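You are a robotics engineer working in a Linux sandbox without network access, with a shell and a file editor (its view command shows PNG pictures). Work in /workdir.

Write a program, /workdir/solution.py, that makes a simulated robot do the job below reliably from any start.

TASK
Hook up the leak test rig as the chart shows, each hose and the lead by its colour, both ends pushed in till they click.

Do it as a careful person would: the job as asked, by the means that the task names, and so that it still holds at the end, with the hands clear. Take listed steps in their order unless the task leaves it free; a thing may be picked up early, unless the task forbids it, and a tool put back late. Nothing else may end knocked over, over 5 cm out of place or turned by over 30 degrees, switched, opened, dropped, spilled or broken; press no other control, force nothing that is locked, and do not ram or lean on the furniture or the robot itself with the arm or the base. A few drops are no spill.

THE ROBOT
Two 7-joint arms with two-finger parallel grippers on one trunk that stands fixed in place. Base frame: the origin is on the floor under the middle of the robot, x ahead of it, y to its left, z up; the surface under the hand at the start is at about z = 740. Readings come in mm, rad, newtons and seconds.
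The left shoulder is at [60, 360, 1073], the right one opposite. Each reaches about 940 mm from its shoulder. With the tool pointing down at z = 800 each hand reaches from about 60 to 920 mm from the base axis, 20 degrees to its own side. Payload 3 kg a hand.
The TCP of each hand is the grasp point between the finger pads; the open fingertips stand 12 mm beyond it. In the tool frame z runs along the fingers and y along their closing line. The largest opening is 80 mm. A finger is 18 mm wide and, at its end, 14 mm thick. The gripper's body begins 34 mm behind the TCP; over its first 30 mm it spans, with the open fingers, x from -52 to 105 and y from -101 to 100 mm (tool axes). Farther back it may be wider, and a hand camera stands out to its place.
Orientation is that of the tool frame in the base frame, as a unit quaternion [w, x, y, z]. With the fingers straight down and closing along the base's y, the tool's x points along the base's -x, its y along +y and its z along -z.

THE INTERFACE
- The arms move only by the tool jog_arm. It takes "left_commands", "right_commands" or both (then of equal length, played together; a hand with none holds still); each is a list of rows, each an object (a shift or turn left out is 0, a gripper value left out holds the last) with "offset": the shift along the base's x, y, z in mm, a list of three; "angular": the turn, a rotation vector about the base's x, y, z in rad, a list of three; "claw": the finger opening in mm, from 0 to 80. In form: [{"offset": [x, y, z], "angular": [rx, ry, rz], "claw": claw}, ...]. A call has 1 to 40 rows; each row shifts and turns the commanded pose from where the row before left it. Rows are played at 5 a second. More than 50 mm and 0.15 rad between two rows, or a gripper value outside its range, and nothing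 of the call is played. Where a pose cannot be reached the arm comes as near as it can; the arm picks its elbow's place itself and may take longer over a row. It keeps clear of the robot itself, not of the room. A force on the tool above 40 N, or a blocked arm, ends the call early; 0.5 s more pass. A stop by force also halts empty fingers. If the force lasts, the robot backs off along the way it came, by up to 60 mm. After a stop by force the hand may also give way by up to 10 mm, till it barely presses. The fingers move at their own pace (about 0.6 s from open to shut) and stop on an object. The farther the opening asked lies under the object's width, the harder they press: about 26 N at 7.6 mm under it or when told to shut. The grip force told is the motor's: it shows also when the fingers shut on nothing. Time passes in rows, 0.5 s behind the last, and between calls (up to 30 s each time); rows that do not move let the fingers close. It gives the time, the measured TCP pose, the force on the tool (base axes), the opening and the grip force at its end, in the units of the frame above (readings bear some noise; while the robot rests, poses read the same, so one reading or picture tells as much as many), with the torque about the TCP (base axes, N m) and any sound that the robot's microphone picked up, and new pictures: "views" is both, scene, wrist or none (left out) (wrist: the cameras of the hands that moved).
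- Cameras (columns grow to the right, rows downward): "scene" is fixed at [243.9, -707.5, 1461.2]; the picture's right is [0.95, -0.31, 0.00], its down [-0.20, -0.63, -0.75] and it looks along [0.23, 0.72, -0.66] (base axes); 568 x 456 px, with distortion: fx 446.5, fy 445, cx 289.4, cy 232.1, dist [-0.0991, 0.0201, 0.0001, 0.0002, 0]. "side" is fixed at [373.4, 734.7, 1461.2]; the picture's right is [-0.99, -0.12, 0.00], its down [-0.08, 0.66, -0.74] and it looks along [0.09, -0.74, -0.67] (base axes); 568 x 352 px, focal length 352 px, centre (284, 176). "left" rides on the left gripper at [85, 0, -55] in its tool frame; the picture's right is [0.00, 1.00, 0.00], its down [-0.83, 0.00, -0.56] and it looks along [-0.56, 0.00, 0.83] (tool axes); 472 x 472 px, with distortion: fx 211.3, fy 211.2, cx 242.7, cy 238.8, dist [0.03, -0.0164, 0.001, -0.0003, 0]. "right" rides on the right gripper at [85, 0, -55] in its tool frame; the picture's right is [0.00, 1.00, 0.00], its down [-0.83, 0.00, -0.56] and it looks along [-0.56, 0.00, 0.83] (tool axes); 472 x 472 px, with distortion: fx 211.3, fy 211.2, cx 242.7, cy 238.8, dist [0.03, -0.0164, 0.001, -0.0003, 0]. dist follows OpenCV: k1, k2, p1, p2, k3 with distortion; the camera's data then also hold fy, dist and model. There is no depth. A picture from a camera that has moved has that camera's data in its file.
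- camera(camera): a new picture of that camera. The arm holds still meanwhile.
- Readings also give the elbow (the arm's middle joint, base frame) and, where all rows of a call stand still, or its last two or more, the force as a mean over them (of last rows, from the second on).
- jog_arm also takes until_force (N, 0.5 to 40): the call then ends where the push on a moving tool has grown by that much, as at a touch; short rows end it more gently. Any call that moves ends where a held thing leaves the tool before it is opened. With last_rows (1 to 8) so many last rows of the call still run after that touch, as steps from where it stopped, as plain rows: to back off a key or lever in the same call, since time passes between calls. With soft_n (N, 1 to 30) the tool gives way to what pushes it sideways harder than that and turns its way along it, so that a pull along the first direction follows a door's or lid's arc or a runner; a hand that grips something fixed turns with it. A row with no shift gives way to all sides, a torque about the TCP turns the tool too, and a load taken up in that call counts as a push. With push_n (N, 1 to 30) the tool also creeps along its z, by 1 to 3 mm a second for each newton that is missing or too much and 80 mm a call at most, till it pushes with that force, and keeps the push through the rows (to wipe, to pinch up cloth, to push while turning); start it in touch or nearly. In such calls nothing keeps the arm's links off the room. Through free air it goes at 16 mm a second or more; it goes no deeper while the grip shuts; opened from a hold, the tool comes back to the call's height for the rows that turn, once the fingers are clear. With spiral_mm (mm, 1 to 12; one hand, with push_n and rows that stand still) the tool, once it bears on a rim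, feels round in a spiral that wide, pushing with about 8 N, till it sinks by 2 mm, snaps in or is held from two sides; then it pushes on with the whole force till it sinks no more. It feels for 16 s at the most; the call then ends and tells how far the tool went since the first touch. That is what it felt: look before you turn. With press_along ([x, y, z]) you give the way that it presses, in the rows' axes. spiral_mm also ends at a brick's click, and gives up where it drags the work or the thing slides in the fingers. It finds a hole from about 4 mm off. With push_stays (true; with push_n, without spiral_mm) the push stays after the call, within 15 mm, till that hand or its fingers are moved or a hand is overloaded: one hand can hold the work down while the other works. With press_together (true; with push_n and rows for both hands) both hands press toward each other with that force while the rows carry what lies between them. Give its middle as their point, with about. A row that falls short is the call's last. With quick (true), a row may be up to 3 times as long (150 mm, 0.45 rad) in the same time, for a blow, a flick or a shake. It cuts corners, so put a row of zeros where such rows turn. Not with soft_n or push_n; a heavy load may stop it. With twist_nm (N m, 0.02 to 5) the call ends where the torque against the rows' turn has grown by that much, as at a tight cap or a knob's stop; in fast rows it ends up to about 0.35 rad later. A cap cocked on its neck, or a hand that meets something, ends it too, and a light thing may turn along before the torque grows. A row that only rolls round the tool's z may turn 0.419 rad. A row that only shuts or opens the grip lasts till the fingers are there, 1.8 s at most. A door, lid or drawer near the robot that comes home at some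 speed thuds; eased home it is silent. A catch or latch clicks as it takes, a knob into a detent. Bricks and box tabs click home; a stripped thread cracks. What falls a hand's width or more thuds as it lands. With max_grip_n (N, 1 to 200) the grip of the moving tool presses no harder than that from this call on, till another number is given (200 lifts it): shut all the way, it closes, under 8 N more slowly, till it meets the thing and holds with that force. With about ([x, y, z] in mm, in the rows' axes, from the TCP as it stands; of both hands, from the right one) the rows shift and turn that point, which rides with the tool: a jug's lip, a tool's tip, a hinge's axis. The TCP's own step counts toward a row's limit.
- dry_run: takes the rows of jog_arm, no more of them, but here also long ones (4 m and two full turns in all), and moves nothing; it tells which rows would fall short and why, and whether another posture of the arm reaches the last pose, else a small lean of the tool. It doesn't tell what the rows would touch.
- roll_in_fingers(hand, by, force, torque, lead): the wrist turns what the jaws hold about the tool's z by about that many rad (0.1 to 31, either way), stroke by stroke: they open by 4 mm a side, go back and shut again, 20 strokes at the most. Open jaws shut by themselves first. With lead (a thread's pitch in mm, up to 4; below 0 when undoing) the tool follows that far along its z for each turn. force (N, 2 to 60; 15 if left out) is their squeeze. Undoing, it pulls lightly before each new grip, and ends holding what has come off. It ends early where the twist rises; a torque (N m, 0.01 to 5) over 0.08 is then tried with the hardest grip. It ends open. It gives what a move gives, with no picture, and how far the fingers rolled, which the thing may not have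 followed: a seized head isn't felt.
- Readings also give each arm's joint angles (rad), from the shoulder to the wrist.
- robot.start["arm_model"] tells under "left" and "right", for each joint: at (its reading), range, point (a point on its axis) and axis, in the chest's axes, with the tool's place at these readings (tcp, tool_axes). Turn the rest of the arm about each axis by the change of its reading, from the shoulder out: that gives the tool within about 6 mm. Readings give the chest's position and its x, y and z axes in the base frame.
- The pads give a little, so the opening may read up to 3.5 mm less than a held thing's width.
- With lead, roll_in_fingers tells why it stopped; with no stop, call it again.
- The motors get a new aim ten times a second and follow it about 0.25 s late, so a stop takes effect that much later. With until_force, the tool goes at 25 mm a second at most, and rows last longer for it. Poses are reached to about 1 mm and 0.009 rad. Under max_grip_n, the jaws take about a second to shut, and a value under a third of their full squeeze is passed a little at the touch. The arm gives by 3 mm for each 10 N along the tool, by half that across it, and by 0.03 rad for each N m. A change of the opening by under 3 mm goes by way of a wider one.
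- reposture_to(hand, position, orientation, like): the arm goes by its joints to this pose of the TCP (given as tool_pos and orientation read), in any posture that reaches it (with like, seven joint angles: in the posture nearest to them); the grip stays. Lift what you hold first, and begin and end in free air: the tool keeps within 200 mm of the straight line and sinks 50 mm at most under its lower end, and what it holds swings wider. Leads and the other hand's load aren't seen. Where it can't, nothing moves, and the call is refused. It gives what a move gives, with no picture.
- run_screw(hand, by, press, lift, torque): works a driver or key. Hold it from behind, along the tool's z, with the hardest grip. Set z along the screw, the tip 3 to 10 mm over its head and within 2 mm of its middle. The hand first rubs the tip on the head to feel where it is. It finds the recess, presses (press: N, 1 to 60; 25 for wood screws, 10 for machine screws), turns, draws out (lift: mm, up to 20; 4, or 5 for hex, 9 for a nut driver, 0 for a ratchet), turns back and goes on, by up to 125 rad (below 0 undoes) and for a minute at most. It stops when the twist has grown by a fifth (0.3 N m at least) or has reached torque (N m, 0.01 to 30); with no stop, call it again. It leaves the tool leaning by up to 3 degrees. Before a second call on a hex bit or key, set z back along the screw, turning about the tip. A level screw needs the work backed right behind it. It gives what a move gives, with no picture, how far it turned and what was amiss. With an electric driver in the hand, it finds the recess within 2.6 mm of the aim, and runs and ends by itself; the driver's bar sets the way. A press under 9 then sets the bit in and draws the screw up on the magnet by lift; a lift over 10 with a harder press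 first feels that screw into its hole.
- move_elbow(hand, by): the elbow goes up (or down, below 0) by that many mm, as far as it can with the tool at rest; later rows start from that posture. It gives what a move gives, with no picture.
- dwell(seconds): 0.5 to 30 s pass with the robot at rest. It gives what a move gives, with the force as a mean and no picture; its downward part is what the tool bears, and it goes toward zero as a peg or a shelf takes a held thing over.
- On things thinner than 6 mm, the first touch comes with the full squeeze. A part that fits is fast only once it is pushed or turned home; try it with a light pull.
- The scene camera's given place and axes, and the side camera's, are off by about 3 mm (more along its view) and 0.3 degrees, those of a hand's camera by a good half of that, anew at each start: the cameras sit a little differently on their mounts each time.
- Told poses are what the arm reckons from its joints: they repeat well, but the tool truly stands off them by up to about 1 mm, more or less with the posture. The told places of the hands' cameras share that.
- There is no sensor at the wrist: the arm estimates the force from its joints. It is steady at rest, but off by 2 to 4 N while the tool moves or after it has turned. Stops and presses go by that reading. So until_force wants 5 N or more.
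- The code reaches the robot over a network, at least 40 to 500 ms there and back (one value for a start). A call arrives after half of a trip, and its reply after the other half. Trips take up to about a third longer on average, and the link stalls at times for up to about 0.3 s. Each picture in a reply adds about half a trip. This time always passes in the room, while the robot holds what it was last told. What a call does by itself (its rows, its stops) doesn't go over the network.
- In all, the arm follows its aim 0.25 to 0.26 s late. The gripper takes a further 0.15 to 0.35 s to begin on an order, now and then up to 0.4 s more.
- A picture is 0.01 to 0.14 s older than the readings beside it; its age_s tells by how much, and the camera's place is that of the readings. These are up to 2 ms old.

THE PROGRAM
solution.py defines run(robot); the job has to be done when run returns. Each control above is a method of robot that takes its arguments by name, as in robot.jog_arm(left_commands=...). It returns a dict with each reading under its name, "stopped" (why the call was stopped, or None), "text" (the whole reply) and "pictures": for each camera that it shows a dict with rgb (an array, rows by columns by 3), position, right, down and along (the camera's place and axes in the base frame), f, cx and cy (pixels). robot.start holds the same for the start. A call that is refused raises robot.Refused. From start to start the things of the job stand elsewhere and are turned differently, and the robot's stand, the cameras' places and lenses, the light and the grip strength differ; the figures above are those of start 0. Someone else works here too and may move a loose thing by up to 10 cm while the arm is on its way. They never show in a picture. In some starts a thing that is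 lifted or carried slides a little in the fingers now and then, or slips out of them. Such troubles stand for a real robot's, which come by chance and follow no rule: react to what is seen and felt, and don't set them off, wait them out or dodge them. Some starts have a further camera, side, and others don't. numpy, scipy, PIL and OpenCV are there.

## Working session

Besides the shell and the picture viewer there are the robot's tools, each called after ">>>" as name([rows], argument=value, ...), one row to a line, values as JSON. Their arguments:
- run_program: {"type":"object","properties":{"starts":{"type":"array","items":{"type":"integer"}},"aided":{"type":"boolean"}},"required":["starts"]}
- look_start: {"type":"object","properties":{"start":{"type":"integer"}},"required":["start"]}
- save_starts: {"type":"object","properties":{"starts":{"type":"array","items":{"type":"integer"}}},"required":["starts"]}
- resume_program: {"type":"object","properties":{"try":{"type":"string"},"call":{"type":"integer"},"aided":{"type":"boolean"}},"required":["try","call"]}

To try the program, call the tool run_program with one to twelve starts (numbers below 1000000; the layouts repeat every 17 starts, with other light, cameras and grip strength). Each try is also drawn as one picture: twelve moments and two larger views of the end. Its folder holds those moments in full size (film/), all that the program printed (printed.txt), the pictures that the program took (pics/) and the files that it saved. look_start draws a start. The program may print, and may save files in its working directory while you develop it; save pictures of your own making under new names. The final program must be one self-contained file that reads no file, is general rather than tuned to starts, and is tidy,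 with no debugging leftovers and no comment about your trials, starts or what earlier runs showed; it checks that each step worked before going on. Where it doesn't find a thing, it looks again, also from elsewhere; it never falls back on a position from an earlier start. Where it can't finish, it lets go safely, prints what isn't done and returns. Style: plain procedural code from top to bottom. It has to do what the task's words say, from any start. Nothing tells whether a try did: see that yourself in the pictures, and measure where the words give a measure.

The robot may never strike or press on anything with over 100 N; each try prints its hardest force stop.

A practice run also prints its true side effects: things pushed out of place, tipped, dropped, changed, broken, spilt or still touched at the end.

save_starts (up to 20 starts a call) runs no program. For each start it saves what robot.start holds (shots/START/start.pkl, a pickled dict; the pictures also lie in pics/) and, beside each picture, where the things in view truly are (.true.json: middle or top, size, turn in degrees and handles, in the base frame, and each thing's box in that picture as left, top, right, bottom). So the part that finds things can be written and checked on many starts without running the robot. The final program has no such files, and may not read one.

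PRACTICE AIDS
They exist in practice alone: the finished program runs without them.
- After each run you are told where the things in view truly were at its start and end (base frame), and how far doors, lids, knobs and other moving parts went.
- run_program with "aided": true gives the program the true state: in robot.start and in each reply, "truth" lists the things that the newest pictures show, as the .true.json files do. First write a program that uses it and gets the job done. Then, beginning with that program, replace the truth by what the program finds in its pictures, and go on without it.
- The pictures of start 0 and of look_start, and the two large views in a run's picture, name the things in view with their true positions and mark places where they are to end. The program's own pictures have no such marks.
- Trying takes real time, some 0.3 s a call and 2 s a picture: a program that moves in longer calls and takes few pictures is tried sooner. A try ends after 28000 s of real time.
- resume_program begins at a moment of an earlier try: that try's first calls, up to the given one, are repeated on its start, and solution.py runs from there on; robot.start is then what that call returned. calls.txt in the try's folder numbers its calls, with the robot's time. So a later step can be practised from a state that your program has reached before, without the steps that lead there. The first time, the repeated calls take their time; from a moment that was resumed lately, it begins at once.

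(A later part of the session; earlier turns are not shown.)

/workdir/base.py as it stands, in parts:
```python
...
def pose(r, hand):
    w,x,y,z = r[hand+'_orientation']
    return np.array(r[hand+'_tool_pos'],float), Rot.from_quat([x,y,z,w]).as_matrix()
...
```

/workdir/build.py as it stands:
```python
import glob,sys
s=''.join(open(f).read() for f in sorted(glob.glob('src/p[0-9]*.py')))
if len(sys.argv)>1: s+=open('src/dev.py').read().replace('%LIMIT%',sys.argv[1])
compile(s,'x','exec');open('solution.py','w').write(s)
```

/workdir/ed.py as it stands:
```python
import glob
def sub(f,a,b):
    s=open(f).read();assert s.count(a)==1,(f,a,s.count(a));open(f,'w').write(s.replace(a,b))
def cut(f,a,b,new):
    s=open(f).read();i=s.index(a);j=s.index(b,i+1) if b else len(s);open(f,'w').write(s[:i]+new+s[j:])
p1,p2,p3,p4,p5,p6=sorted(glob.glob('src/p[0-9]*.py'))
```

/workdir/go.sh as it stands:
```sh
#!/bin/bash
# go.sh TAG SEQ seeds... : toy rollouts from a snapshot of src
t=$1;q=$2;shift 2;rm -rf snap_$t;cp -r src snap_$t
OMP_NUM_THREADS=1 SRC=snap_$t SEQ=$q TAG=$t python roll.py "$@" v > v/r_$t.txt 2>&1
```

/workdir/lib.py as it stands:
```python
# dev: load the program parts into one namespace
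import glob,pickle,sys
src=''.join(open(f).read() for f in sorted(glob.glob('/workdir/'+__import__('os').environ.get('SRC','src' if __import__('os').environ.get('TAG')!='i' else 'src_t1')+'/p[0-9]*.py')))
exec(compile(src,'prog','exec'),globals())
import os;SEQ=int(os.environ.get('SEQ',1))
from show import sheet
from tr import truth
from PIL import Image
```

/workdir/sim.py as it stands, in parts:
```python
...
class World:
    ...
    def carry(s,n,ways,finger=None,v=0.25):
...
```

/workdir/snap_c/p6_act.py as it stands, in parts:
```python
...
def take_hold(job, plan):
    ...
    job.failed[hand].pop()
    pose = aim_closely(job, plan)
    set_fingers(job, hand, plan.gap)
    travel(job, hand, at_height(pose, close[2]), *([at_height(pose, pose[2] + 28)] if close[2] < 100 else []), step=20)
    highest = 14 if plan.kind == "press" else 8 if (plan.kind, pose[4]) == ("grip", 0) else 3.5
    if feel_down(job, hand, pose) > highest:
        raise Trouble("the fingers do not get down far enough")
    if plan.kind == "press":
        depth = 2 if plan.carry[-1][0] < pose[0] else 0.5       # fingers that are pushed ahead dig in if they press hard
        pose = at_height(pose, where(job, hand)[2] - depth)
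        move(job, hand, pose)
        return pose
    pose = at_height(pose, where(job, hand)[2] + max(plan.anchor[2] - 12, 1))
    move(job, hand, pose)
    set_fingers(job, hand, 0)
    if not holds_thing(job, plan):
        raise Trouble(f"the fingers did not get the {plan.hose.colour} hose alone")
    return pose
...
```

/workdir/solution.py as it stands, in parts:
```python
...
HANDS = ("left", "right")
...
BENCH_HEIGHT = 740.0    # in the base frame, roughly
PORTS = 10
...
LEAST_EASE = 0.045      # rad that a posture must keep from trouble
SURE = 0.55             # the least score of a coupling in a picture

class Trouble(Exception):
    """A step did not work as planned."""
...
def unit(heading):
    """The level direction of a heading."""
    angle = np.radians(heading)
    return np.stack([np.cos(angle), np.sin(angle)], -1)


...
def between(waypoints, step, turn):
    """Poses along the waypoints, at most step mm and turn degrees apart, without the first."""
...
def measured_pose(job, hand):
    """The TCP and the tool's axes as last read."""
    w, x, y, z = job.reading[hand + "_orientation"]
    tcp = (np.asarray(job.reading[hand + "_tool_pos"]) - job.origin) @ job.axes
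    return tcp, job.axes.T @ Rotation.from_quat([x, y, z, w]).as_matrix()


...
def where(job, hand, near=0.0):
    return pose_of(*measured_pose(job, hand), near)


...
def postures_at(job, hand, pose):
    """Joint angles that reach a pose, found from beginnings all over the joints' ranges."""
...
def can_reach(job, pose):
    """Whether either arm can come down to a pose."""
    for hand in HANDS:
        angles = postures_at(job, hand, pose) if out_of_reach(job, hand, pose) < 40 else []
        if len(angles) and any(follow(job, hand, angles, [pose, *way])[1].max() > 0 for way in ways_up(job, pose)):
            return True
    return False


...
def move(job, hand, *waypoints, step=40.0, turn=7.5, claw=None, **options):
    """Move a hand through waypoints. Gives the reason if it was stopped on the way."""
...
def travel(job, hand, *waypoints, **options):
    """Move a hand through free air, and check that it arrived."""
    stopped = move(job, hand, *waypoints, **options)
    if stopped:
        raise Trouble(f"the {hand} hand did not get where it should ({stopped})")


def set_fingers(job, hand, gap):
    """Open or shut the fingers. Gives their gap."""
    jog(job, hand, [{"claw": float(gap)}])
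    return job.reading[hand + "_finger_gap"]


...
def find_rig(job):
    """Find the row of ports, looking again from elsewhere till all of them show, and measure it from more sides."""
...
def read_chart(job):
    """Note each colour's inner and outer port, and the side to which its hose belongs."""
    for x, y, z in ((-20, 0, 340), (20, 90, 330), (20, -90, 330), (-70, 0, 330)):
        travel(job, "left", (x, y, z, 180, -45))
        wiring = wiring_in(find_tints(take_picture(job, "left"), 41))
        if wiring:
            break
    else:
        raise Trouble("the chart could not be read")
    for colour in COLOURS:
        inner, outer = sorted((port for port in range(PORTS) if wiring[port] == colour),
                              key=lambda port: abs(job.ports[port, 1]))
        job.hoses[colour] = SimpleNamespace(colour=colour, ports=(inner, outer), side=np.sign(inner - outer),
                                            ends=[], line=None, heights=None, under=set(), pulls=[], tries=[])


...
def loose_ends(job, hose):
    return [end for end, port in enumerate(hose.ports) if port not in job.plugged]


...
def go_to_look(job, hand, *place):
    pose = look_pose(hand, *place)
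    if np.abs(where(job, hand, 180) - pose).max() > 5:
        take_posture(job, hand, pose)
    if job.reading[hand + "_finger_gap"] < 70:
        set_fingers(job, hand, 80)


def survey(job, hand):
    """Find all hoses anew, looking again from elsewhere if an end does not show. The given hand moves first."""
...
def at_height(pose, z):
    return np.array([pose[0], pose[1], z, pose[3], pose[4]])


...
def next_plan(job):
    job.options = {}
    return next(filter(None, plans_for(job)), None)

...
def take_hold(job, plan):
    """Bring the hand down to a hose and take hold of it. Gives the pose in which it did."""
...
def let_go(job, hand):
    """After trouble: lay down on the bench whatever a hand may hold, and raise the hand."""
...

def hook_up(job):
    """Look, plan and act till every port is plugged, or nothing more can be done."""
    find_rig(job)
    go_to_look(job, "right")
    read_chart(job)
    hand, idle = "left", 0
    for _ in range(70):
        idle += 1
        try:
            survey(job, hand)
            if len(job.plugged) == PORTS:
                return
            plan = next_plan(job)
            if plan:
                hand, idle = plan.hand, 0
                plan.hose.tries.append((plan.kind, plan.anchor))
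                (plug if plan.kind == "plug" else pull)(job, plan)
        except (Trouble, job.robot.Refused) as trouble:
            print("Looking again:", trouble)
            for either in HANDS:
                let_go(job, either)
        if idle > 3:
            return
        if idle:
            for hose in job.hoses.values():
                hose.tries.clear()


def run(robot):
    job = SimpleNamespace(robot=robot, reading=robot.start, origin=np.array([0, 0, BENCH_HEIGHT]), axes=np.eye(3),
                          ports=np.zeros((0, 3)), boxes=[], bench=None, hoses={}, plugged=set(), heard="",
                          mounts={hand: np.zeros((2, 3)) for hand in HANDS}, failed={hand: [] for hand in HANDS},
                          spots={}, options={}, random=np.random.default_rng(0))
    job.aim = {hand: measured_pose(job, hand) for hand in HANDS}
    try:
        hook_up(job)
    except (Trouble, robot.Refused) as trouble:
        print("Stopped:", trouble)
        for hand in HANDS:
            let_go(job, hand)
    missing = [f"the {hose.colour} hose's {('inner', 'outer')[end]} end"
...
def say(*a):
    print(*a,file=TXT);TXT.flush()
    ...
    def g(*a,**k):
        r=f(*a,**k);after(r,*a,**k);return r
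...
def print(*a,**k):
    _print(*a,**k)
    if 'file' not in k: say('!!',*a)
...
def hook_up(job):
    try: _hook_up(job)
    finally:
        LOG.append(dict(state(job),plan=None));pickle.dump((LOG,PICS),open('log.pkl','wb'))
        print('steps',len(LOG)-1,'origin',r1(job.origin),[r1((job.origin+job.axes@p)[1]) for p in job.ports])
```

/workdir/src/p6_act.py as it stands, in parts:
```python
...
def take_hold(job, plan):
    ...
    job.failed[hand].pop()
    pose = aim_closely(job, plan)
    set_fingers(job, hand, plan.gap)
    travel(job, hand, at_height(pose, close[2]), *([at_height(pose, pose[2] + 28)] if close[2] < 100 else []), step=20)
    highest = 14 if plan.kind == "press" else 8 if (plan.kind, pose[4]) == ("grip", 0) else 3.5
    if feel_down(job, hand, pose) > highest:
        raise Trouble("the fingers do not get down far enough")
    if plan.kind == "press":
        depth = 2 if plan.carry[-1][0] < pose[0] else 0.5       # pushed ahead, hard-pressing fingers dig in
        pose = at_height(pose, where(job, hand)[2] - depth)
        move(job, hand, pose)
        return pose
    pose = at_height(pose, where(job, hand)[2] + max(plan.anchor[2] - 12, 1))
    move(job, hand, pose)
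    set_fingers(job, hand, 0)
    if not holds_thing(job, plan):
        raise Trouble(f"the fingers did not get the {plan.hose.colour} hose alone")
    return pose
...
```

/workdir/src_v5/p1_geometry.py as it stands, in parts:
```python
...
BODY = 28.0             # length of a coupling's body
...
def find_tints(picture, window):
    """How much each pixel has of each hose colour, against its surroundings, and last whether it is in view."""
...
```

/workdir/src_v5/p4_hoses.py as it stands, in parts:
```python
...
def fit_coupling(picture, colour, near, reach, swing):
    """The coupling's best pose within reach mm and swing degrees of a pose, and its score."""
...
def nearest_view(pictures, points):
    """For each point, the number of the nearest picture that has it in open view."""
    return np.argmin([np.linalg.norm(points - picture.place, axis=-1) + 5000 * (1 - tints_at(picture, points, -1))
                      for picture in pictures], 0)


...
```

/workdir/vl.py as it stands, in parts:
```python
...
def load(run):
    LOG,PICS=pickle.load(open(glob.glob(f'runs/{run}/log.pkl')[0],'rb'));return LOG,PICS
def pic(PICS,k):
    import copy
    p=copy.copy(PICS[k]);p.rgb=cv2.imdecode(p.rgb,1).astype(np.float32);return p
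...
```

```bash
cd /workdir; pgrep -fa roll.py | wc -l; python - <<'E'
from ed import *
sub(p6,'''        depth = 2 if plan.carry[-1][0] < pose[0] else 0.5       # fingers that are pushed ahead dig in if they press hard
''','''        depth = 2 if plan.carry[-1][0] < pose[0] else 0.5       # pushed ahead, hard-pressing fingers dig in
''')
E
awk 'length>120{print FILENAME":"FNR": "length}' src/p*.py; sed -n 40,100p src/p6_act.py; python build.py 70; rm -rf src_v5; cp -r src src_v5; nohup ./go.sh d 1 $(seq 151 200) >/dev/null 2>&1 &
```

```text
0
    return height


def holds_thing(job, plan):
    """Whether the fingers' gap fits what the plan takes hold of."""
    gap = job.reading[plan.hand + "_finger_gap"]
    return 1 < gap < 7.5 if plan.kind == "pinch" else 11 < gap < 18


def take_hold(job, plan):
    """Bring the hand down to a hose and take hold of it. Gives the pose in which it did."""
    hand, other = plan.hand, HANDS[plan.hand == "left"]
    top, *above, close, _ = plan.down
    poses = np.array([*plan.down, plan.pose, *plan.carry, *plan.up])
    if (SIDE[other] * np.vstack([poses[:, :3], wrists_of(poses)])[:, 1]).max() > 140:
        take_posture(job, other, look_pose(other, 660 - SIDE[other] * job.origin[1]))
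    job.failed[hand].append(plan.angles)
    take_posture(job, hand, top, plan.angles)
    check_reach(job, hand, [*above, close, plan.pose, *plan.carry])
    travel(job, hand, *above, close)
    job.failed[hand].pop()
    pose = aim_closely(job, plan)
    set_fingers(job, hand, plan.gap)
    travel(job, hand, at_height(pose, close[2]), *([at_height(pose, pose[2] + 28)] if close[2] < 100 else []), step=20)
    highest = 14 if plan.kind == "press" else 8 if (plan.kind, pose[4]) == ("grip", 0) else 3.5
    if feel_down(job, hand, pose) > highest:
        raise Trouble("the fingers do not get down far enough")
    if plan.kind == "press":
        depth = 2 if plan.carry[-1][0] < pose[0] else 0.5       # pushed ahead, hard-pressing fingers dig in
        pose = at_height(pose, where(job, hand)[2] - depth)
        move(job, hand, pose)
        return pose
    pose = at_height(pose, where(job, hand)[2] + max(plan.anchor[2] - 12, 1))
    move(job, hand, pose)
    set_fingers(job, hand, 0)
    if not holds_thing(job, plan):
        raise Trouble(f"the fingers did not get the {plan.hose.colour} hose alone")
    return pose


def pull(job, plan):
    """Move a hose as planned and lay it down."""
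    plan.hose.pulls.append(plan.index)
    pose = take_hold(job, plan)
    if plan.kind == "press":
        travel(job, plan.hand, *(at_height(way, pose[2]) for way in plan.carry[1:]), step=10, until_force=20)
    else:
        travel(job, plan.hand, *(at_height(way, pose[2] + LIFT) for way in (pose, *plan.carry[1:])), step=22, turn=6)
        if move(job, plan.hand, at_height(plan.carry[-1], pose[2] + 1.5), step=3, until_force=7):
            move(job, plan.hand, where(job, plan.hand) + (0, 0, 2, 0, 0))
        set_fingers(job, plan.hand, plan.gap + 4)
    travel(job, plan.hand, *plan.up)


def look_at_grip(job, plan, pose):
    """Before a port, see how the coupling sits in the fingers. Gives the hand's pose with the coupling home."""
    picture = find_tints(take_picture(job, plan.hand), 101)
    expected = np.array([pose[0] + GRIP_BACK, pose[1], PORT_HEIGHT, 0])
    held, score = fit_coupling(picture, plan.hose.colour, expected, 10, 0)
    ahead = held[0] - pose[0]
    if score < SURE or not holds_thing(job, plan) or not 1 < ahead < 18:
```

```bash
cd /workdir; cat > fault.py <<'E'

# ======== dev: fault injection
FR=None;CNT=Counter()
def fault_setup(job):
    global FR,WHEN
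    if FR is None:
        FR=np.random.default_rng(int(abs(job.robot.start['left_tool_pos'][0])*1000+abs(job.robot.start['right_tool_pos'][1])*77))
        k=FR.permutation(10)+1
        WHEN=dict(drop=k[0],slide=k[1],out=k[2] if FR.random()<.6 else -1,moved=FR.integers(1,5),edge=FR.integers(1,11))
        print('faults',{a:int(b) for a,b in WHEN.items()})
_plug,_pull,_look,_push,_aim=plug,pull,look_at_grip,push_home,aim_closely
def plug(job,plan):
    fault_setup(job);CNT['plug']+=1
    if CNT['plug']==WHEN['drop']:
        say('  FAULT drop');take_hold(job,plan)
        P=between([where(job,plan.hand,plan.pose[3]),*plan.carry],22,6);k=int(len(P)*FR.uniform(.4,1))
        travel(job,plan.hand,*P[:k]);set_fingers(job,plan.hand,32);set_fingers(job,plan.hand,0)
        raise Trouble('injected drop')
    if CNT['plug']==WHEN['edge'] and abs(plan.pose[3])>55:
        say('  FAULT edge');g=take_hold(job,plan);up=at_height(g,60);out=up.copy();out[0]=job.bench.front-45
        travel(job,plan.hand,up);move(job,plan.hand,out,step=20);move(job,plan.hand,at_height(where(job,plan.hand,g[3]),30),step=10);set_fingers(job,plan.hand,34)
        move(job,plan.hand,at_height(where(job,plan.hand,g[3]),70),at_height(g,90))
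        raise Trouble('injected edge')
    _plug(job,plan)
def aim_closely(job,plan):
    p=_aim(job,plan)
    if plan.kind=='plug' and CNT['plug']==WHEN['slide']:
        d=FR.choice([-5,5]);say('  FAULT slide',d);p[:2]+=d*unit(p[3])
    return p
def push_home(job,plan,home):
    _push(job,plan,home)
    if CNT['plug']==WHEN['out']:
        say('  FAULT out');move(job,plan.hand,where(job,plan.hand)-(30,0,0,0,0),step=3)
def pull(job,plan):
    fault_setup(job);CNT['pull']+=1
    if CNT['pull']==WHEN['moved']:
        say('  FAULT moved');plan.anchor=plan.anchor+(-25,30,0,0)
    _pull(job,plan)
E
python build.py 70; cat fault.py >> solution.py; python -c "compile(open('solution.py').read(),'x','exec')"
```

```text
(no output)
```

>>> run_program(starts=[34,36,39,40,45,47,48,50], aided=true)

```text
start 34: the program ran to its end; ended at 2009 s after 1150 calls; force stops 0; side effects: lk blue a on the floor; lk blue b on the floor; picture: runs/028_start34/film.png
truly, at the start (base frame, mm): yellow hose middle [371.0, 108.0, 744.0]; yellow coupling middle [358.0, 353.0, 747.0], turned -64.0 degrees; yellow coupling middle [385.0, -136.0, 747.0], turned -131.0 degrees; red hose middle [486.0, -111.0, 745.0]; red coupling middle [419.0, 123.0, 747.0], turned -144.0 degrees; red coupling middle [550.0, -345.0, 747.0], turned -19.0 degrees; blue hose middle [496.0, 27.0, 745.0]; blue coupling middle [491.0, 270.0, 747.0], turned -59.0 degrees; blue coupling middle [449.0, -211.0, 748.0], turned 71.0 degrees; green hose middle [512.0, -112.0, 744.0]; green coupling middle [548.0, 129.0, 747.0], turned -70.0 degrees; green coupling middle [458.0, -351.0, 747.0], turned -66.0 degrees; black lead middle [572.0, 42.0, 743.0]; black plug middle [575.0, 285.0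, 747.0], turned -83.0 degrees; black plug middle [561.0, -200.0, 747.0], turned -80.0 degrees; seals bin middle [963.0, 440.0, 1103.0], turned -90.0 degrees
truly, at the end (base frame, mm): yellow hose middle [489.0, 163.0, 764.0]; yellow coupling middle [599.0, 300.0, 790.0], turned 97.0 degrees; yellow coupling middle [599.0, 28.0, 790.0], turned 49.0 degrees; red hose middle [498.0, -174.0, 764.0]; red coupling middle [599.0, -20.0, 790.0], turned 178.0 degrees; red coupling middle [599.0, -326.0, 790.0], turned -16.0 degrees; blue hose middle [269.0, 375.0, 4.0]; blue coupling middle [75.0, 299.0, 7.0], turned -51.0 degrees; blue coupling middle [331.0, 580.0, 7.0], turned 146.0 degrees; green hose middle [479.0, -166.0, 767.0]; green coupling middle [599.0, -68.0, 790.0], turned 51.0 degrees; green coupling middle [599.0, -275.0, 790.0], turned -87.0 degrees; black lead middle [472.0, -179.0, 761.0]; black plug middle [596.0, -116.0, 789.0], turned 169.0 degrees; black plug middle [596.0, -222.0, 789.0], turned -1.0 degrees
faults {'drop': 2, 'slide': 10, 'out': 9, 'moved': 2, 'edge': 4}
Looking again: the red hose is not where it was seen
Looking again: injected drop
Looking again: injected edge
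Looking again: the fingers did not get the green hose alone
Looking again: the fingers do not get down far enough
Looking again: the fingers do not get down far enough
steps 42 origin [609.8, -13.2, 740.0] [299.9, 185.0, 76.2, 27.9, -20.1, -67.9, -115.7, -222.6, -274.6, -326.3]
Not plugged in: the blue hose's inner end, the blue hose's outer end

start 36: the program ran to its end; ended at 1711 s after 801 calls; force stops 0; side effects: lk black a on the floor; lk black b on the floor; picture: runs/028_start36/film.png
truly, at the start (base frame, mm): yellow hose middle [418.0, -106.0, 744.0]; yellow coupling middle [403.0, 138.0, 747.0], turned -63.0 degrees; yellow coupling middle [432.0, -351.0, 747.0], turned -131.0 degrees; red hose middle [558.0, -326.0, 745.0]; red coupling middle [624.0, -89.0, 747.0], turned -103.0 degrees; red coupling middle [503.0, -564.0, 747.0], turned -88.0 degrees; blue hose middle [575.0, -26.0, 745.0]; blue coupling middle [623.0, 214.0, 747.0], turned -159.0 degrees; blue coupling middle [524.0, -266.0, 747.0], turned 14.0 degrees; green hose middle [482.0, -105.0, 744.0]; green coupling middle [449.0, 137.0, 747.0], turned -70.0 degrees; green coupling middle [515.0, -348.0, 747.0], turned -61.0 degrees; black lead middle [561.0, -69.0, 743.0]; black plug middle [545.0, 172.0, 747.0], turned -102.0 degrees; black plug middle [599.0, -308.0, 747.0], turned -71.0 degrees
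truly, at the end (base frame, mm): yellow hose middle [537.0, 63.0, 772.0]; yellow coupling middle [649.0, 200.0, 790.0], turned 78.0 degrees; yellow coupling middle [649.0, -72.0, 790.0], turned 92.0 degrees; red hose middle [545.0, -274.0, 773.0]; red coupling middle [649.0, -120.0, 790.0], turned -154.0 degrees; red coupling middle [649.0, -427.0, 790.0], turned -118.0 degrees; blue hose middle [523.0, 31.0, 765.0]; blue coupling middle [649.0, 85.0, 790.0], turned -103.0 degrees; blue coupling middle [649.0, -24.0, 790.0], turned 29.0 degrees; green hose middle [529.0, -270.0, 765.0]; green coupling middle [649.0, -168.0, 790.0], turned 148.0 degrees; green coupling middle [649.0, -375.0, 790.0], turned 94.0 degrees; black lead middle [299.0, -483.0, 3.0]; black plug middle [310.0, -685.0, 7.0], turned 7.0 degrees; black plug middle [170.0, -467.0, 7.0], turned -8.0 degrees
faults {'drop': 5, 'slide': 6, 'out': 3, 'moved': 2, 'edge': 1}
Looking again: the green hose is not where it was seen
Looking again: injected edge
Looking again: injected drop
steps 29 origin [660.4, -113.1, 740.0] [200.0, 85.6, -23.3, -71.6, -119.8, -167.7, -215.6, -322.6, -374.4, -426.3]
Not plugged in: the black hose's inner end, the black hose's outer end

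start 39: the program ran to its end; ended at 1418 s after 754 calls; force stops 0; side effects: none; picture: runs/028_start39/film.png
truly, at the start (base frame, mm): yellow hose middle [419.0, 103.0, 744.0]; yellow coupling middle [405.0, 347.0, 747.0], turned -51.0 degrees; yellow coupling middle [435.0, -142.0, 748.0], turned 95.0 degrees; red hose middle [542.0, -288.0, 744.0]; red coupling middle [540.0, -44.0, 747.0], turned -67.0 degrees; red coupling middle [518.0, -531.0, 747.0], turned -140.0 degrees; blue hose middle [431.0, -73.0, 744.0]; blue coupling middle [478.0, 168.0, 747.0], turned -142.0 degrees; blue coupling middle [383.0, -313.0, 747.0], turned -100.0 degrees; green hose middle [580.0, -210.0, 744.0]; green coupling middle [577.0, 35.0, 747.0], turned -71.0 degrees; green coupling middle [594.0, -454.0, 747.0], turned -83.0 degrees; black lead middle [512.0, -75.0, 743.0]; black plug middle [566.0, 159.0, 747.0], turned -113.0 degrees; black plug middle [408.0, -291.0, 747.0], turned -126.0 degrees
truly, at the end (base frame, mm): yellow hose middle [487.0, 112.0, 772.0]; yellow coupling middle [599.0, 250.0, 790.0], turned 94.0 degrees; yellow coupling middle [599.0, -22.0, 790.0], turned 46.0 degrees; red hose middle [494.0, -222.0, 775.0]; red coupling middle [599.0, -70.0, 790.0], turned 91.0 degrees; red coupling middle [599.0, -377.0, 790.0], turned 90.0 degrees; blue hose middle [473.0, 82.0, 765.0]; blue coupling middle [599.0, 135.0, 790.0], turned -104.0 degrees; blue coupling middle [599.0, 26.0, 790.0], turned 46.0 degrees; green hose middle [478.0, -220.0, 767.0]; green coupling middle [599.0, -118.0, 790.0], turned 90.0 degrees; green coupling middle [599.0, -325.0, 790.0], turned 90.0 degrees; black lead middle [482.0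, -263.0, 769.0]; black plug middle [596.0, -166.0, 790.0], turned 157.0 degrees; black plug middle [596.0, -273.0, 790.0], turned 49.0 degrees
faults {'drop': 2, 'slide': 6, 'out': 5, 'moved': 2, 'edge': 7}
Looking again: the blue hose is not where it was seen
Looking again: injected drop
Looking again: injected edge
steps 34 origin [610.1, -64.2, 740.0] [249.0, 134.8, 25.3, -22.7, -70.6, -118.6, -166.8, -273.5, -325.4, -377.4]
All ten ends have clicked home as the chart shows.

start 40: the program ran to its end; ended at 1117 s after 600 calls; force stops 0; side effects: lk green a on the floor; lk green b on the floor; picture: runs/028_start40/film.png
truly, at the start (base frame, mm): yellow hose middle [278.0, 104.0, 744.0]; yellow coupling middle [294.0, 348.0, 747.0], turned -70.0 degrees; yellow coupling middle [261.0, -141.0, 747.0], turned -138.0 degrees; red hose middle [330.0, -29.0, 744.0]; red coupling middle [308.0, 216.0, 747.0], turned -65.0 degrees; red coupling middle [352.0, -273.0, 747.0], turned -103.0 degrees; blue hose middle [418.0, 165.0, 744.0]; blue coupling middle [381.0, 407.0, 747.0], turned -133.0 degrees; blue coupling middle [456.0, -77.0, 747.0], turned -34.0 degrees; green hose middle [416.0, -33.0, 744.0]; green coupling middle [384.0, 210.0, 747.0], turned -71.0 degrees; green coupling middle [448.0, -275.0, 747.0], turned -66.0 degrees; black lead middle [464.0, 40.0, 743.0]; black plug middle [442.0, 281.0, 747.0], turned -101.0 degrees; black plug middle [486.0, -202.0, 747.0], turned -80.0 degrees; bungs bin middle [863.0, -430.0, 1103.0], turned -90.0 degrees
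truly, at the end (base frame, mm): yellow hose middle [387.0, 212.0, 772.0]; yellow coupling middle [499.0, 350.0, 790.0], turned 107.0 degrees; yellow coupling middle [499.0, 78.0, 790.0], turned -159.0 degrees; red hose middle [396.0, -124.0, 771.0]; red coupling middle [499.0, 30.0, 790.0], turned 104.0 degrees; red coupling middle [499.0, -277.0, 790.0], turned 35.0 degrees; blue hose middle [373.0, 182.0, 765.0]; blue coupling middle [499.0, 235.0, 790.0], turned 96.0 degrees; blue coupling middle [499.0, 126.0, 790.0], turned 5.0 degrees; green hose middle [204.0, -413.0, 4.0]; green coupling middle [230.0, -656.0, 8.0], turned -84.0 degrees; green coupling middle [177.0, -169.0, 9.0], turned -83.0 degrees; black lead middle [373.0, -126.0, 762.0]; black plug middle [496.0, -66.0, 790.0], turned 100.0 degrees; black plug middle [496.0, -173.0, 789.0], turned -8.0 degrees
faults {'drop': 6, 'slide': 9, 'out': -1, 'moved': 1, 'edge': 5}
Looking again: the yellow hose is not where it was seen
Looking again: the left hand did not get where it should (it fell short)
Looking again: injected edge
Looking again: injected drop
Looking again: the fingers do not get down far enough
steps 23 origin [510.9, 37.0, 740.0] [350.1, 234.8, 127.1, 78.3, 30.5, -17.3, -65.0, -172.4, -223.8, -276.1]
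Not plugged in: the green hose's inner end, the green hose's outer end

start 45: the program ran to its end; ended at 1794 s after 925 calls; force stops 1, the hardest at 40 N; side effects: lk yellow b on the floor; picture: runs/028_start45/film.png
truly, at the start (base frame, mm): yellow hose middle [325.0, 76.0, 744.0]; yellow coupling middle [365.0, 318.0, 747.0], turned -76.0 degrees; yellow coupling middle [285.0, -166.0, 747.0], turned -144.0 degrees; red hose middle [406.0, -130.0, 744.0]; red coupling middle [382.0, 114.0, 747.0], turned -136.0 degrees; red coupling middle [432.0, -373.0, 747.0], turned -84.0 degrees; blue hose middle [462.0, -44.0, 744.0]; blue coupling middle [479.0, 201.0, 747.0], turned -160.0 degrees; blue coupling middle [447.0, -288.0, 747.0], turned -46.0 degrees; green hose middle [375.0, -243.0, 745.0]; green coupling middle [420.0, -3.0, 748.0], turned 73.0 degrees; green coupling middle [353.0, -487.0, 747.0], turned -105.0 degrees; black lead middle [452.0, 45.0, 744.0]; black plug middle [434.0, 287.0, 747.0], turned -70.0 degrees; black plug middle [487.0, -195.0, 747.0], turned 140.0 degrees; hook-up chart middle [786.0, -80.0, 920.0], turned -101.0 degrees
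truly, at the end (base frame, mm): yellow hose middle [219.0, 296.0, 24.0]; yellow coupling middle [154.0, 64.0, 53.0], turned 167.0 degrees; red hose middle [398.0, -274.0, 765.0]; red coupling middle [499.0, -120.0, 790.0], turned -12.0 degrees; red coupling middle [499.0, -427.0, 790.0], turned 119.0 degrees; blue hose middle [373.0, 34.0, 766.0]; blue coupling middle [499.0, 85.0, 790.0], turned -91.0 degrees; blue coupling middle [499.0, -24.0, 790.0], turned 63.0 degrees; green hose middle [378.0, -272.0, 771.0]; green coupling middle [499.0, -168.0, 790.0], turned 22.0 degrees; green coupling middle [499.0, -375.0, 790.0], turned -142.0 degrees; black lead middle [373.0, -268.0, 764.0]; black plug middle [496.0, -216.0, 790.0], turned -113.0 degrees; black plug middle [496.0, -323.0, 790.0], turned -66.0 degrees
faults {'drop': 1, 'slide': 4, 'out': 8, 'moved': 3, 'edge': 9}
Looking again: the green hose is not where it was seen
Looking again: injected drop
Looking again: the left hand did not get where it should (it fell short)
Looking again: the left hand did not get where it should (it fell short)
Looking again: injected edge
steps 43 origin [509.3, -113.4, 740.0] [199.8, 84.9, -24.0, -72.4, -120.3, -168.5, -216.3, -323.3, -374.9, -426.7]
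Not plugged in: the yellow hose's inner end, the yellow hose's outer end

start 47: the program ran to its end; ended at 1562 s after 829 calls; force stops 0; side effects: lk black a on the floor; lk black b on the floor; picture: runs/028_start47/film.png
truly, at the start (base frame, mm): yellow hose middle [317.0, 60.0, 744.0]; yellow coupling middle [314.0, 305.0, 747.0], turned -66.0 degrees; yellow coupling middle [321.0, -185.0, 747.0], turned -134.0 degrees; red hose middle [378.0, -63.0, 744.0]; red coupling middle [374.0, 183.0, 747.0], turned -70.0 degrees; red coupling middle [381.0, -307.0, 747.0], turned -108.0 degrees; blue hose middle [471.0, 232.0, 745.0]; blue coupling middle [420.0, 471.0, 747.0], turned -171.0 degrees; blue coupling middle [514.0, -7.0, 747.0], turned -55.0 degrees; green hose middle [450.0, -96.0, 744.0]; green coupling middle [438.0, 149.0, 747.0], turned -79.0 degrees; green coupling middle [464.0, -340.0, 747.0], turned -76.0 degrees; black lead middle [485.0, 177.0, 743.0]; black plug middle [490.0, 408.0, 747.0], turned -19.0 degrees; black plug middle [466.0, -60.0, 747.0], turned -33.0 degrees; bungs bin middle [913.0, -430.0, 1103.0], turned -90.0 degrees
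truly, at the end (base frame, mm): yellow hose middle [436.0, 212.0, 775.0]; yellow coupling middle [549.0, 350.0, 790.0], turned 89.0 degrees; yellow coupling middle [549.0, 78.0, 790.0], turned 139.0 degrees; red hose middle [445.0, -124.0, 774.0]; red coupling middle [549.0, 30.0, 790.0], turned 90.0 degrees; red coupling middle [549.0, -277.0, 790.0], turned -111.0 degrees; blue hose middle [422.0, 178.0, 768.0]; blue coupling middle [549.0, 235.0, 790.0], turned -33.0 degrees; blue coupling middle [549.0, 126.0, 790.0], turned -144.0 degrees; green hose middle [429.0, -121.0, 764.0]; green coupling middle [549.0, -18.0, 790.0], turned -153.0 degrees; green coupling middle [549.0, -225.0, 790.0], turned 82.0 degrees; black lead middle [247.0, -539.0, 6.0]; black plug middle [259.0, -747.0, 7.0], turned -21.0 degrees; black plug middle [88.0, -483.0, 7.0], turned -57.0 degrees
faults {'drop': 2, 'slide': 3, 'out': -1, 'moved': 1, 'edge': 1}
Looking again: the yellow hose is not where it was seen
Looking again: injected edge
Looking again: injected drop
Looking again: the blue coupling does not sit right in the fingers
steps 31 origin [560.1, 37.4, 740.0] [350.5, 235.5, 126.8, 78.6, 30.8, -17.2, -65.5, -171.4, -223.7, -275.7]
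Not plugged in: the black hose's inner end, the black hose's outer end

start 48: the program ran to its end; ended at 1258 s after 506 calls; force stops 0; side effects: none; picture: runs/028_start48/film.png
truly, at the start (base frame, mm): yellow hose middle [332.0, 136.0, 744.0]; yellow coupling middle [325.0, 381.0, 747.0], turned -64.0 degrees; yellow coupling middle [339.0, -109.0, 747.0], turned -137.0 degrees; red hose middle [362.0, -151.0, 744.0]; red coupling middle [350.0, 94.0, 747.0], turned -69.0 degrees; red coupling middle [373.0, -396.0, 747.0], turned -101.0 degrees; blue hose middle [425.0, 19.0, 744.0]; blue coupling middle [453.0, 262.0, 747.0], turned -149.0 degrees; blue coupling middle [396.0, -225.0, 747.0], turned -50.0 degrees; green hose middle [483.0, -196.0, 744.0]; green coupling middle [445.0, 46.0, 747.0], turned -70.0 degrees; green coupling middle [522.0, -438.0, 747.0], turned -64.0 degrees; black lead middle [523.0, -42.0, 743.0]; black plug middle [496.0, 199.0, 747.0], turned -100.0 degrees; black plug middle [550.0, -283.0, 747.0], turned -79.0 degrees; seals bin middle [913.0, 390.0, 1103.0], turned -90.0 degrees
truly, at the end (base frame, mm): yellow hose middle [437.0, 112.0, 772.0]; yellow coupling middle [549.0, 250.0, 790.0], turned 88.0 degrees; yellow coupling middle [549.0, -22.0, 790.0], turned 65.0 degrees; red hose middle [445.0, -224.0, 773.0]; red coupling middle [549.0, -70.0, 790.0], turned -146.0 degrees; red coupling middle [549.0, -377.0, 790.0], turned 90.0 degrees; blue hose middle [423.0, 80.0, 765.0]; blue coupling middle [549.0, 135.0, 790.0], turned -121.0 degrees; blue coupling middle [549.0, 26.0, 790.0], turned 63.0 degrees; green hose middle [429.0, -220.0, 764.0]; green coupling middle [549.0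, -118.0, 790.0], turned -105.0 degrees; green coupling middle [549.0, -325.0, 790.0], turned 83.0 degrees; black lead middle [442.0, -253.0, 761.0]; black plug middle [547.0, -166.0, 790.0], turned 167.0 degrees; black plug middle [546.0, -273.0, 790.0], turned 91.0 degrees
faults {'drop': 7, 'slide': 2, 'out': -1, 'moved': 2, 'edge': 3}
Looking again: the red hose is not where it was seen
Looking again: the black coupling does not sit right in the fingers
Looking again: injected drop
steps 23 origin [560.2, -63.2, 740.0] [250.3, 135.0, 26.2, -21.9, -69.9, -118.1, -165.8, -272.5, -324.9, -376.7]
All ten ends have clicked home as the chart shows.

start 50: the program ran to its end; ended at 1262 s after 647 calls; force stops 0; side effects: none; picture: runs/028_start50/film.png
truly, at the start (base frame, mm): yellow hose middle [332.0, 52.0, 744.0]; yellow coupling middle [341.0, 297.0, 747.0], turned -69.0 degrees; yellow coupling middle [324.0, -193.0, 747.0], turned -136.0 degrees; red hose middle [384.0, 43.0, 744.0]; red coupling middle [389.0, 288.0, 747.0], turned -75.0 degrees; red coupling middle [379.0, -202.0, 747.0], turned -95.0 degrees; blue hose middle [422.0, 222.0, 744.0]; blue coupling middle [447.0, 466.0, 747.0], turned -141.0 degrees; blue coupling middle [411.0, -22.0, 747.0], turned -49.0 degrees; green hose middle [516.0, -37.0, 745.0]; green coupling middle [549.0, 205.0, 748.0], turned 83.0 degrees; green coupling middle [504.0, -282.0, 747.0], turned -26.0 degrees; black lead middle [516.0, 103.0, 743.0]; black plug middle [499.0, 343.0, 747.0], turned -173.0 degrees; black plug middle [522.0, -136.0, 747.0], turned -117.0 degrees; hook-up chart middle [842.0, 63.0, 920.0], turned -98.0 degrees
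truly, at the end (base frame, mm): yellow hose middle [437.0, 213.0, 772.0]; yellow coupling middle [549.0, 350.0, 790.0], turned 27.0 degrees; yellow coupling middle [549.0, 78.0, 790.0], turned 155.0 degrees; red hose middle [445.0, -124.0, 774.0]; red coupling middle [549.0, 30.0, 790.0], turned 98.0 degrees; red coupling middle [549.0, -277.0, 790.0], turned 97.0 degrees; blue hose middle [423.0, 181.0, 765.0]; blue coupling middle [549.0, 235.0, 790.0], turned 120.0 degrees; blue coupling middle [549.0, 126.0, 790.0], turned 72.0 degrees; green hose middle [429.0, -121.0, 765.0]; green coupling middle [549.0, -18.0, 790.0], turned 64.0 degrees; green coupling middle [549.0, -225.0, 790.0], turned 100.0 degrees; black lead middle [424.0, -134.0, 763.0]; black plug middle [545.0, -66.0, 790.0], turned -142.0 degrees; black plug middle [546.0, -173.0, 790.0], turned 10.0 degrees
faults {'drop': 1, 'slide': 2, 'out': -1, 'moved': 1, 'edge': 3}
Looking again: the yellow hose is not where it was seen
Looking again: injected drop
Looking again: injected edge
steps 30 origin [559.7, 36.0, 740.0] [348.9, 234.1, 125.3, 77.2, 29.3, -18.2, -66.6, -172.8, -225.3, -276.9]
All ten ends have clicked home as the chart shows.
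```

```bash
cd /workdir; for s in 34 36 40 45 47 39 50; do echo == $s; grep -A12 "FAULT edge" runs/028_start$s/log.txt | grep -v "fit\|aim\|sweep" | cut -c1-120 | sed -n 4,8p; done; grep -B12 -A1 "does not sit" runs/028_start4[78]/log.txt | grep "FAULT\|fit\|gap" | cut -c15-100; grep -A14 "FAULT slide" runs/028_*/log.txt | grep "FAULT s\|home \[" | cut -c10-70
```

```text
== 34
  jog {} at [-128.4, 19.9, 90.0, -91.1, 35.0] F [-1.3, 0.1, 0.2] thud, thud 
!! Looking again: injected edge
  unseen blue
  unseen blue
  unseen blue
== 36
  jog {} at [-154.6, -67.7, 89.6, 123.0, 35.2] F [0.9, -0.8, 0.4] thud, thud 
!! Looking again: injected edge
  unseen black
  unseen black
  unseen black
== 40
  jog {} at [-162.5, -7.8, 90.5, 76.9, 35.2] F [-1.2, -1.3, 1.2] thud, thud 
!! Looking again: injected edge
  unseen green
  unseen green
  unseen green
== 45
  jog {} at [-326.3, -16.1, 30.3, -66.7, 34.9] F [-1.5, -0.4, 2.2] thud 
  jog {} at [-143.2, -15.5, 89.9, -66.8, 34.8] F [-1.0, 0.5, -0.4] thud 
!! Looking again: injected edge
  unseen yellow
  unseen yellow
== 47
  jog {} at [-130.1, -133.9, 90.5, 87.0, 35.0] F [0.8, -0.5, -1.3] thud, thud 
!! Looking again: injected edge
  unseen black
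  unseen black
  unseen black
== 39
!! Looking again: injected edge
  unseen green
  unseen green
  unseen green
#24 t=978 green grip48 right [-100, -337, 15, -47, 35] -> [-84, -601, 47, -112, 35] cpu=119 merit=0.22
== 50
  jog {} at [-251.2, -503.0, 60.2, -66.9, 34.9] F [1.6, 4.5, -0.3] None stopped in row 9 (ri
!! Looking again: injected edge
#12 t=538 green pinch30 right [-174, -413, 12, 96, 0] -> [-163, -367, 44, 156, 0] cpu=67 merit=0.07
  touch 0.4 [0.9, 1.3, 1.0]
  gap 4.0
47/log.txt-  gap 13.9
47/log.txt-  fit blue 10 [1.2, 0.1, 0.0, -2.0] 1.21
47/log.txt-  FAULT slide 5
47/log.txt-  gap 14.2
47/log.txt-  fit blue 10 [-6.6, 0.4, 0.0, 1.1] 0.66
48/log.txt-  fit black 10 [-0.5, -0.0, -0.0, 0.0] 0.82
48/log.txt-  fit black 10 [0.4, 3.3, -0.0, 0.6] 1.24
48/log.txt-  FAULT slide 5
48/log.txt-  gap 14.3
48/log.txt-  fit black 10 [-8.3, -1.2, -0.0, 1.0] 0.78
start34/log.txt:  FAULT slide -5
start34/log.txt-  home [-26.3, -54.7, 58.9, 0.0, 35.0] from [
start36/log.txt:  FAULT slide -5
start36/log.txt-  home [-26.6, -54.6, 59.0, 0.0, 35.0] from [
start39/log.txt:  FAULT slide 5
start39/log.txt-  home [-15.3, 198.9, 58.2, 0.0, 35.0] from [
start40/log.txt:  FAULT slide -5
start40/log.txt-  home [-25.6, -6.5, 59.0, 0.0, 35.0] from [-
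start45/log.txt:  FAULT slide 5
start45/log.txt-  home [-15.9, 89.5, 59.0, 0.0, 35.0] from [-
start45/log.txt-  home [-21.0, 198.3, 58.6, 0.0, 35.0] from [
start47/log.txt:  FAULT slide 5
start48/log.txt:  FAULT slide 5
start48/log.txt-  home [-19.9, -209.3, 59.2, 0.0, 35.0] from 
start50/log.txt:  FAULT slide -5
start50/log.txt-  home [-26.5, -102.6, 58.9, 0.0, 35.0] from 
```

```bash
cd /workdir; cat t12.py | head -20; cat > t41.py <<'E'
from t12 import *
from vl import pic
R=[]
for f in sorted(glob.glob('runs/023_*/log.pkl')+glob.glob('runs/022_*/log.pkl')):
    LOG,PICS=pickle.load(open(f,'rb'));D={}
    for n,s in enumerate(LOG):
        if not s['plugged'] or (n%2 and n<len(LOG)-1): continue
        P=[find_tints(pic(PICS,s['npic']+o),51) for o in(-3,-2,-1)]
        for h in s['hoses'].values():
            for port in s['plugged']&set(h.ports):
                seat=np.array([-BODY/2,*s['ports'][port,1:],0]);k=nearest_view(P,seat[None,:3])[0]
                pose,sc=fit_coupling(P[k],h.colour,seat,14,0);D.setdefault(port,[]).append((pose[0]-seat[0],pose[1]-seat[1],sc))
    R.append([np.array(D[p]) for p in range(10)])
for p in range(10):
    A=np.vstack([r[p] for r in R]);print(p,'dx',np.percentile(A[:,0],[0,5,50,95,100]).round(1),'dy',np.percentile(A[:,1],[0,50,100]).round(1),'score',np.percentile(A[:,2],[0,50]).round(2),'within-run range',max(np.ptp(r[p][:,0]) for r in R).round(1))
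E
OMP_NUM_THREADS=1 timeout 560 python t41.py
```

```text
from vl import *
import copy,time
START=pickle.load(open('shots/0/start.pkl','rb'))
def job_of(s,start=START):
    job=SimpleNamespace(robot=SimpleNamespace(start=start),reading=start,origin=s['origin'],axes=s['axes'],ports=s['ports'],boxes=s['boxes'],bench=s['bench'],hoses=copy.deepcopy(s['hoses']),plugged=set(s['plugged']),random=np.random.default_rng(0),spots={},failed={h:[] for h in HANDS})
    for h in job.hoses.values():
        if not hasattr(h,'tries'): h.tries=[];h.heights=None if h.line is None else np.full(len(h.line),4.)
    return job
def describe(p):
    return 'None' if p is None else f'{p.hose.colour[:3]}:{p.kind[:4]}{p.end if p.kind=="plug" else p.index}{p.hand[0].upper()}'
0 dx [-2.9 -1.6  1.2  2.1  5.4] dy [-3.2 -0.9  2.5] score [0.97 1.1 ] within-run range 1.8
1 dx [-1.   0.4  3.1  4.3  5.6] dy [-4.6  2.3  4.6] score [0.88 0.95] within-run range 4.3
2 dx [-0.1  2.2  3.4  4.4  5.1] dy [0.2 1.4 2.9] score [0.93 1.02] within-run range 3.8
3 dx [-2.9 -1.1  1.2  1.9  2.2] dy [-0.5  0.9  2.2] score [1.01 1.1 ] within-run range 4.1
4 dx [1.2 2.8 3.8 4.9 5.1] dy [-0.8 -0.   1. ] score [0.95 1.02] within-run range 1.2
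5 dx [-0.3  1.6  2.7  3.6  3.9] dy [-4.1 -0.9  0.3] score [0.94 1.02] within-run range 3.3
6 dx [-1.3  1.1  2.8  4.1  4.8] dy [-1.1  0.5  1.7] score [0.93 1.02] within-run range 5.0
7 dx [-0.9  0.3  2.5  4.4  4.8] dy [-2.3 -0.2  2.2] score [0.89 1.  ] within-run range 2.1
8 dx [1.2 1.7 3.5 4.8 5.2] dy [0.5 2.2 4.2] score [0.98 1.09] within-run range 0.9
9 dx [1.6 1.9 3.9 5.4 5.7] dy [-0.3  1.3  3.3] score [0.98 1.03] within-run range 0.0
```

```bash
cd /workdir; python - <<'E'
from ed import *
cut(p6,'def hook_up',None,'''def hook_up(job):
    """Look, plan and act till every port is plugged, or nothing more can be done."""
    hand, idle = "left", 0
    for _ in range(MOST_STEPS):
        idle += 1
        try:
            if not job.boxes:
                find_rig(job)
            if not job.hoses:
                read_chart(job)
            survey(job, hand)
            if len(job.plugged) == PORTS:
                return
            plan = next_plan(job)
            if plan:
                hand, idle = plan.hand, 0
                plan.hose.tries.append((plan.kind, plan.anchor))
                if plan.kind == "plug":
                    plug(job, plan)
                else:
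                    pull(job, plan)
        except (Trouble, job.robot.Refused) as trouble:
            print("Looking again:", trouble)
            for either in HANDS:
                let_go(job, either)
        if idle > 3:
            return
        if idle:
            for hose in job.hoses.values():
                hose.tries.clear()


def run(robot):
    job = SimpleNamespace(robot=robot, reading=robot.start, origin=np.array([0, 0, BENCH_HEIGHT]), axes=np.eye(3),
                          ports=np.zeros((0, 3)), boxes=[], bench=None, hoses={}, plugged=set(), heard="",
                          mounts={hand: np.zeros((2, 3)) for hand in HANDS}, failed={hand: [] for hand in HANDS},
                          spots={}, options={}, random=np.random.default_rng(0))
    job.aim = {hand: measured_pose(job, hand) for hand in HANDS}
    try:
        hook_up(job)
    except robot.Refused as refusal:
        print("Stopped:", refusal)
    missing = [f"the {hose.colour} hose's {('inner', 'outer')[end]} end"
               for hose in job.hoses.values() for end in loose_ends(job, hose)]
    if missing or not job.hoses:
        print("Not plugged in:", ", ".join(missing) or "all hoses")
    else:
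        print("All ten ends have clicked home as the chart shows.")
''')
sub(p3,'''    """Note each colour's inner and outer port, and the side to which its hose belongs."""
''','''    """Note each colour's inner and outer port, and the side to which its hose belongs."""
    go_to_look(job, "right")
''')
sub(p1,'''SURE = 0.55 ''','''MOST_STEPS = 90         # after which the job is given up
SURE = 0.55 ''')
sub(p2,'''        angles = postures_at(job, hand, pose)
        angles = angles[np.argmax(''','''        angles = postures_at(job, hand, pose)
        if not len(angles):
            raise Trouble(f"the {hand} arm has no posture for the place")
        angles = angles[np.argmax(''')
E
python build.py; cp solution.py sol_final1.py; rm -rf src_v6; cp -r src src_v6; grep -n -i "print(\|open(\|pickle\|truth\|trial\|debug\|start [0-9]" solution.py; wc -l solution.py; cut -c1-60 v/r_d.txt
```

```text
1489:            print("Looking again:", trouble)
1508:        print("Stopped:", refusal)
1512:        print("Not plugged in:", ", ".join(missing) or "all hoses")
1514:        print("All ten ends have clicked home as the chart shows.")
1514 solution.py
151: plugged 10 steps 29 cpu 92 edge 16 o=[609, -63]  yel.gr
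152: plugged 10 steps 33 cpu 101 edge 26 o=[659, -13]  blu.g
153: plugged 10 steps 26 cpu 91 edge 38 o=[509, 87]  bla.pin
154: plugged 10 steps 31 cpu 137 edge 49 o=[509, -13]  bla.p
155: plugged 8 steps 25 cpu 124 edge -999 o=[509, -13]  red.
157: plugged 10 steps 20 cpu 49 edge -3 o=[559, 87]  gre.pin
156: plugged 10 steps 39 cpu 141 edge 11 o=[659, 87]  bla.gr
159: plugged 10 steps 25 cpu 83 edge -6 o=[509, 87]  bla.pre
158: plugged 10 steps 35 cpu 122 edge 40 o=[559, -13]  yel.p
160: plugged 10 steps 22 cpu 56 edge -74 o=[659, -63]  red.g
162: plugged 10 steps 22 cpu 49 edge 29 o=[709, -13]  red.gr
161: plugged 10 steps 37 cpu 121 edge 21 o=[709, -113]  red.
163: plugged 10 steps 27 cpu 50 edge 27 o=[659, -13]  yel.gr
164: plugged 10 steps 30 cpu 73 edge 30 o=[659, 87]  yel.gri
165: plugged 10 steps 25 cpu 63 edge 36 o=[659, -113]  red.g
166: plugged 10 steps 24 cpu 55 edge 6 o=[609, 37]  yel.grip
167: plugged 10 steps 28 cpu 82 edge 48 o=[609, 37]  blu.gri
168: plugged 10 steps 27 cpu 73 edge 28 o=[509, -13]  gre.pi
170: plugged 10 steps 23 cpu 50 edge 29 o=[709, -113]  yel.g
169: plugged 10 steps 30 cpu 125 edge 36 o=[509, -13]  blu.g
171: plugged 8 steps 36 cpu 117 edge -999 o=[509, -63]  bla.
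172: plugged 10 steps 30 cpu 96 edge 36 o=[659, -113]  bla.g
```

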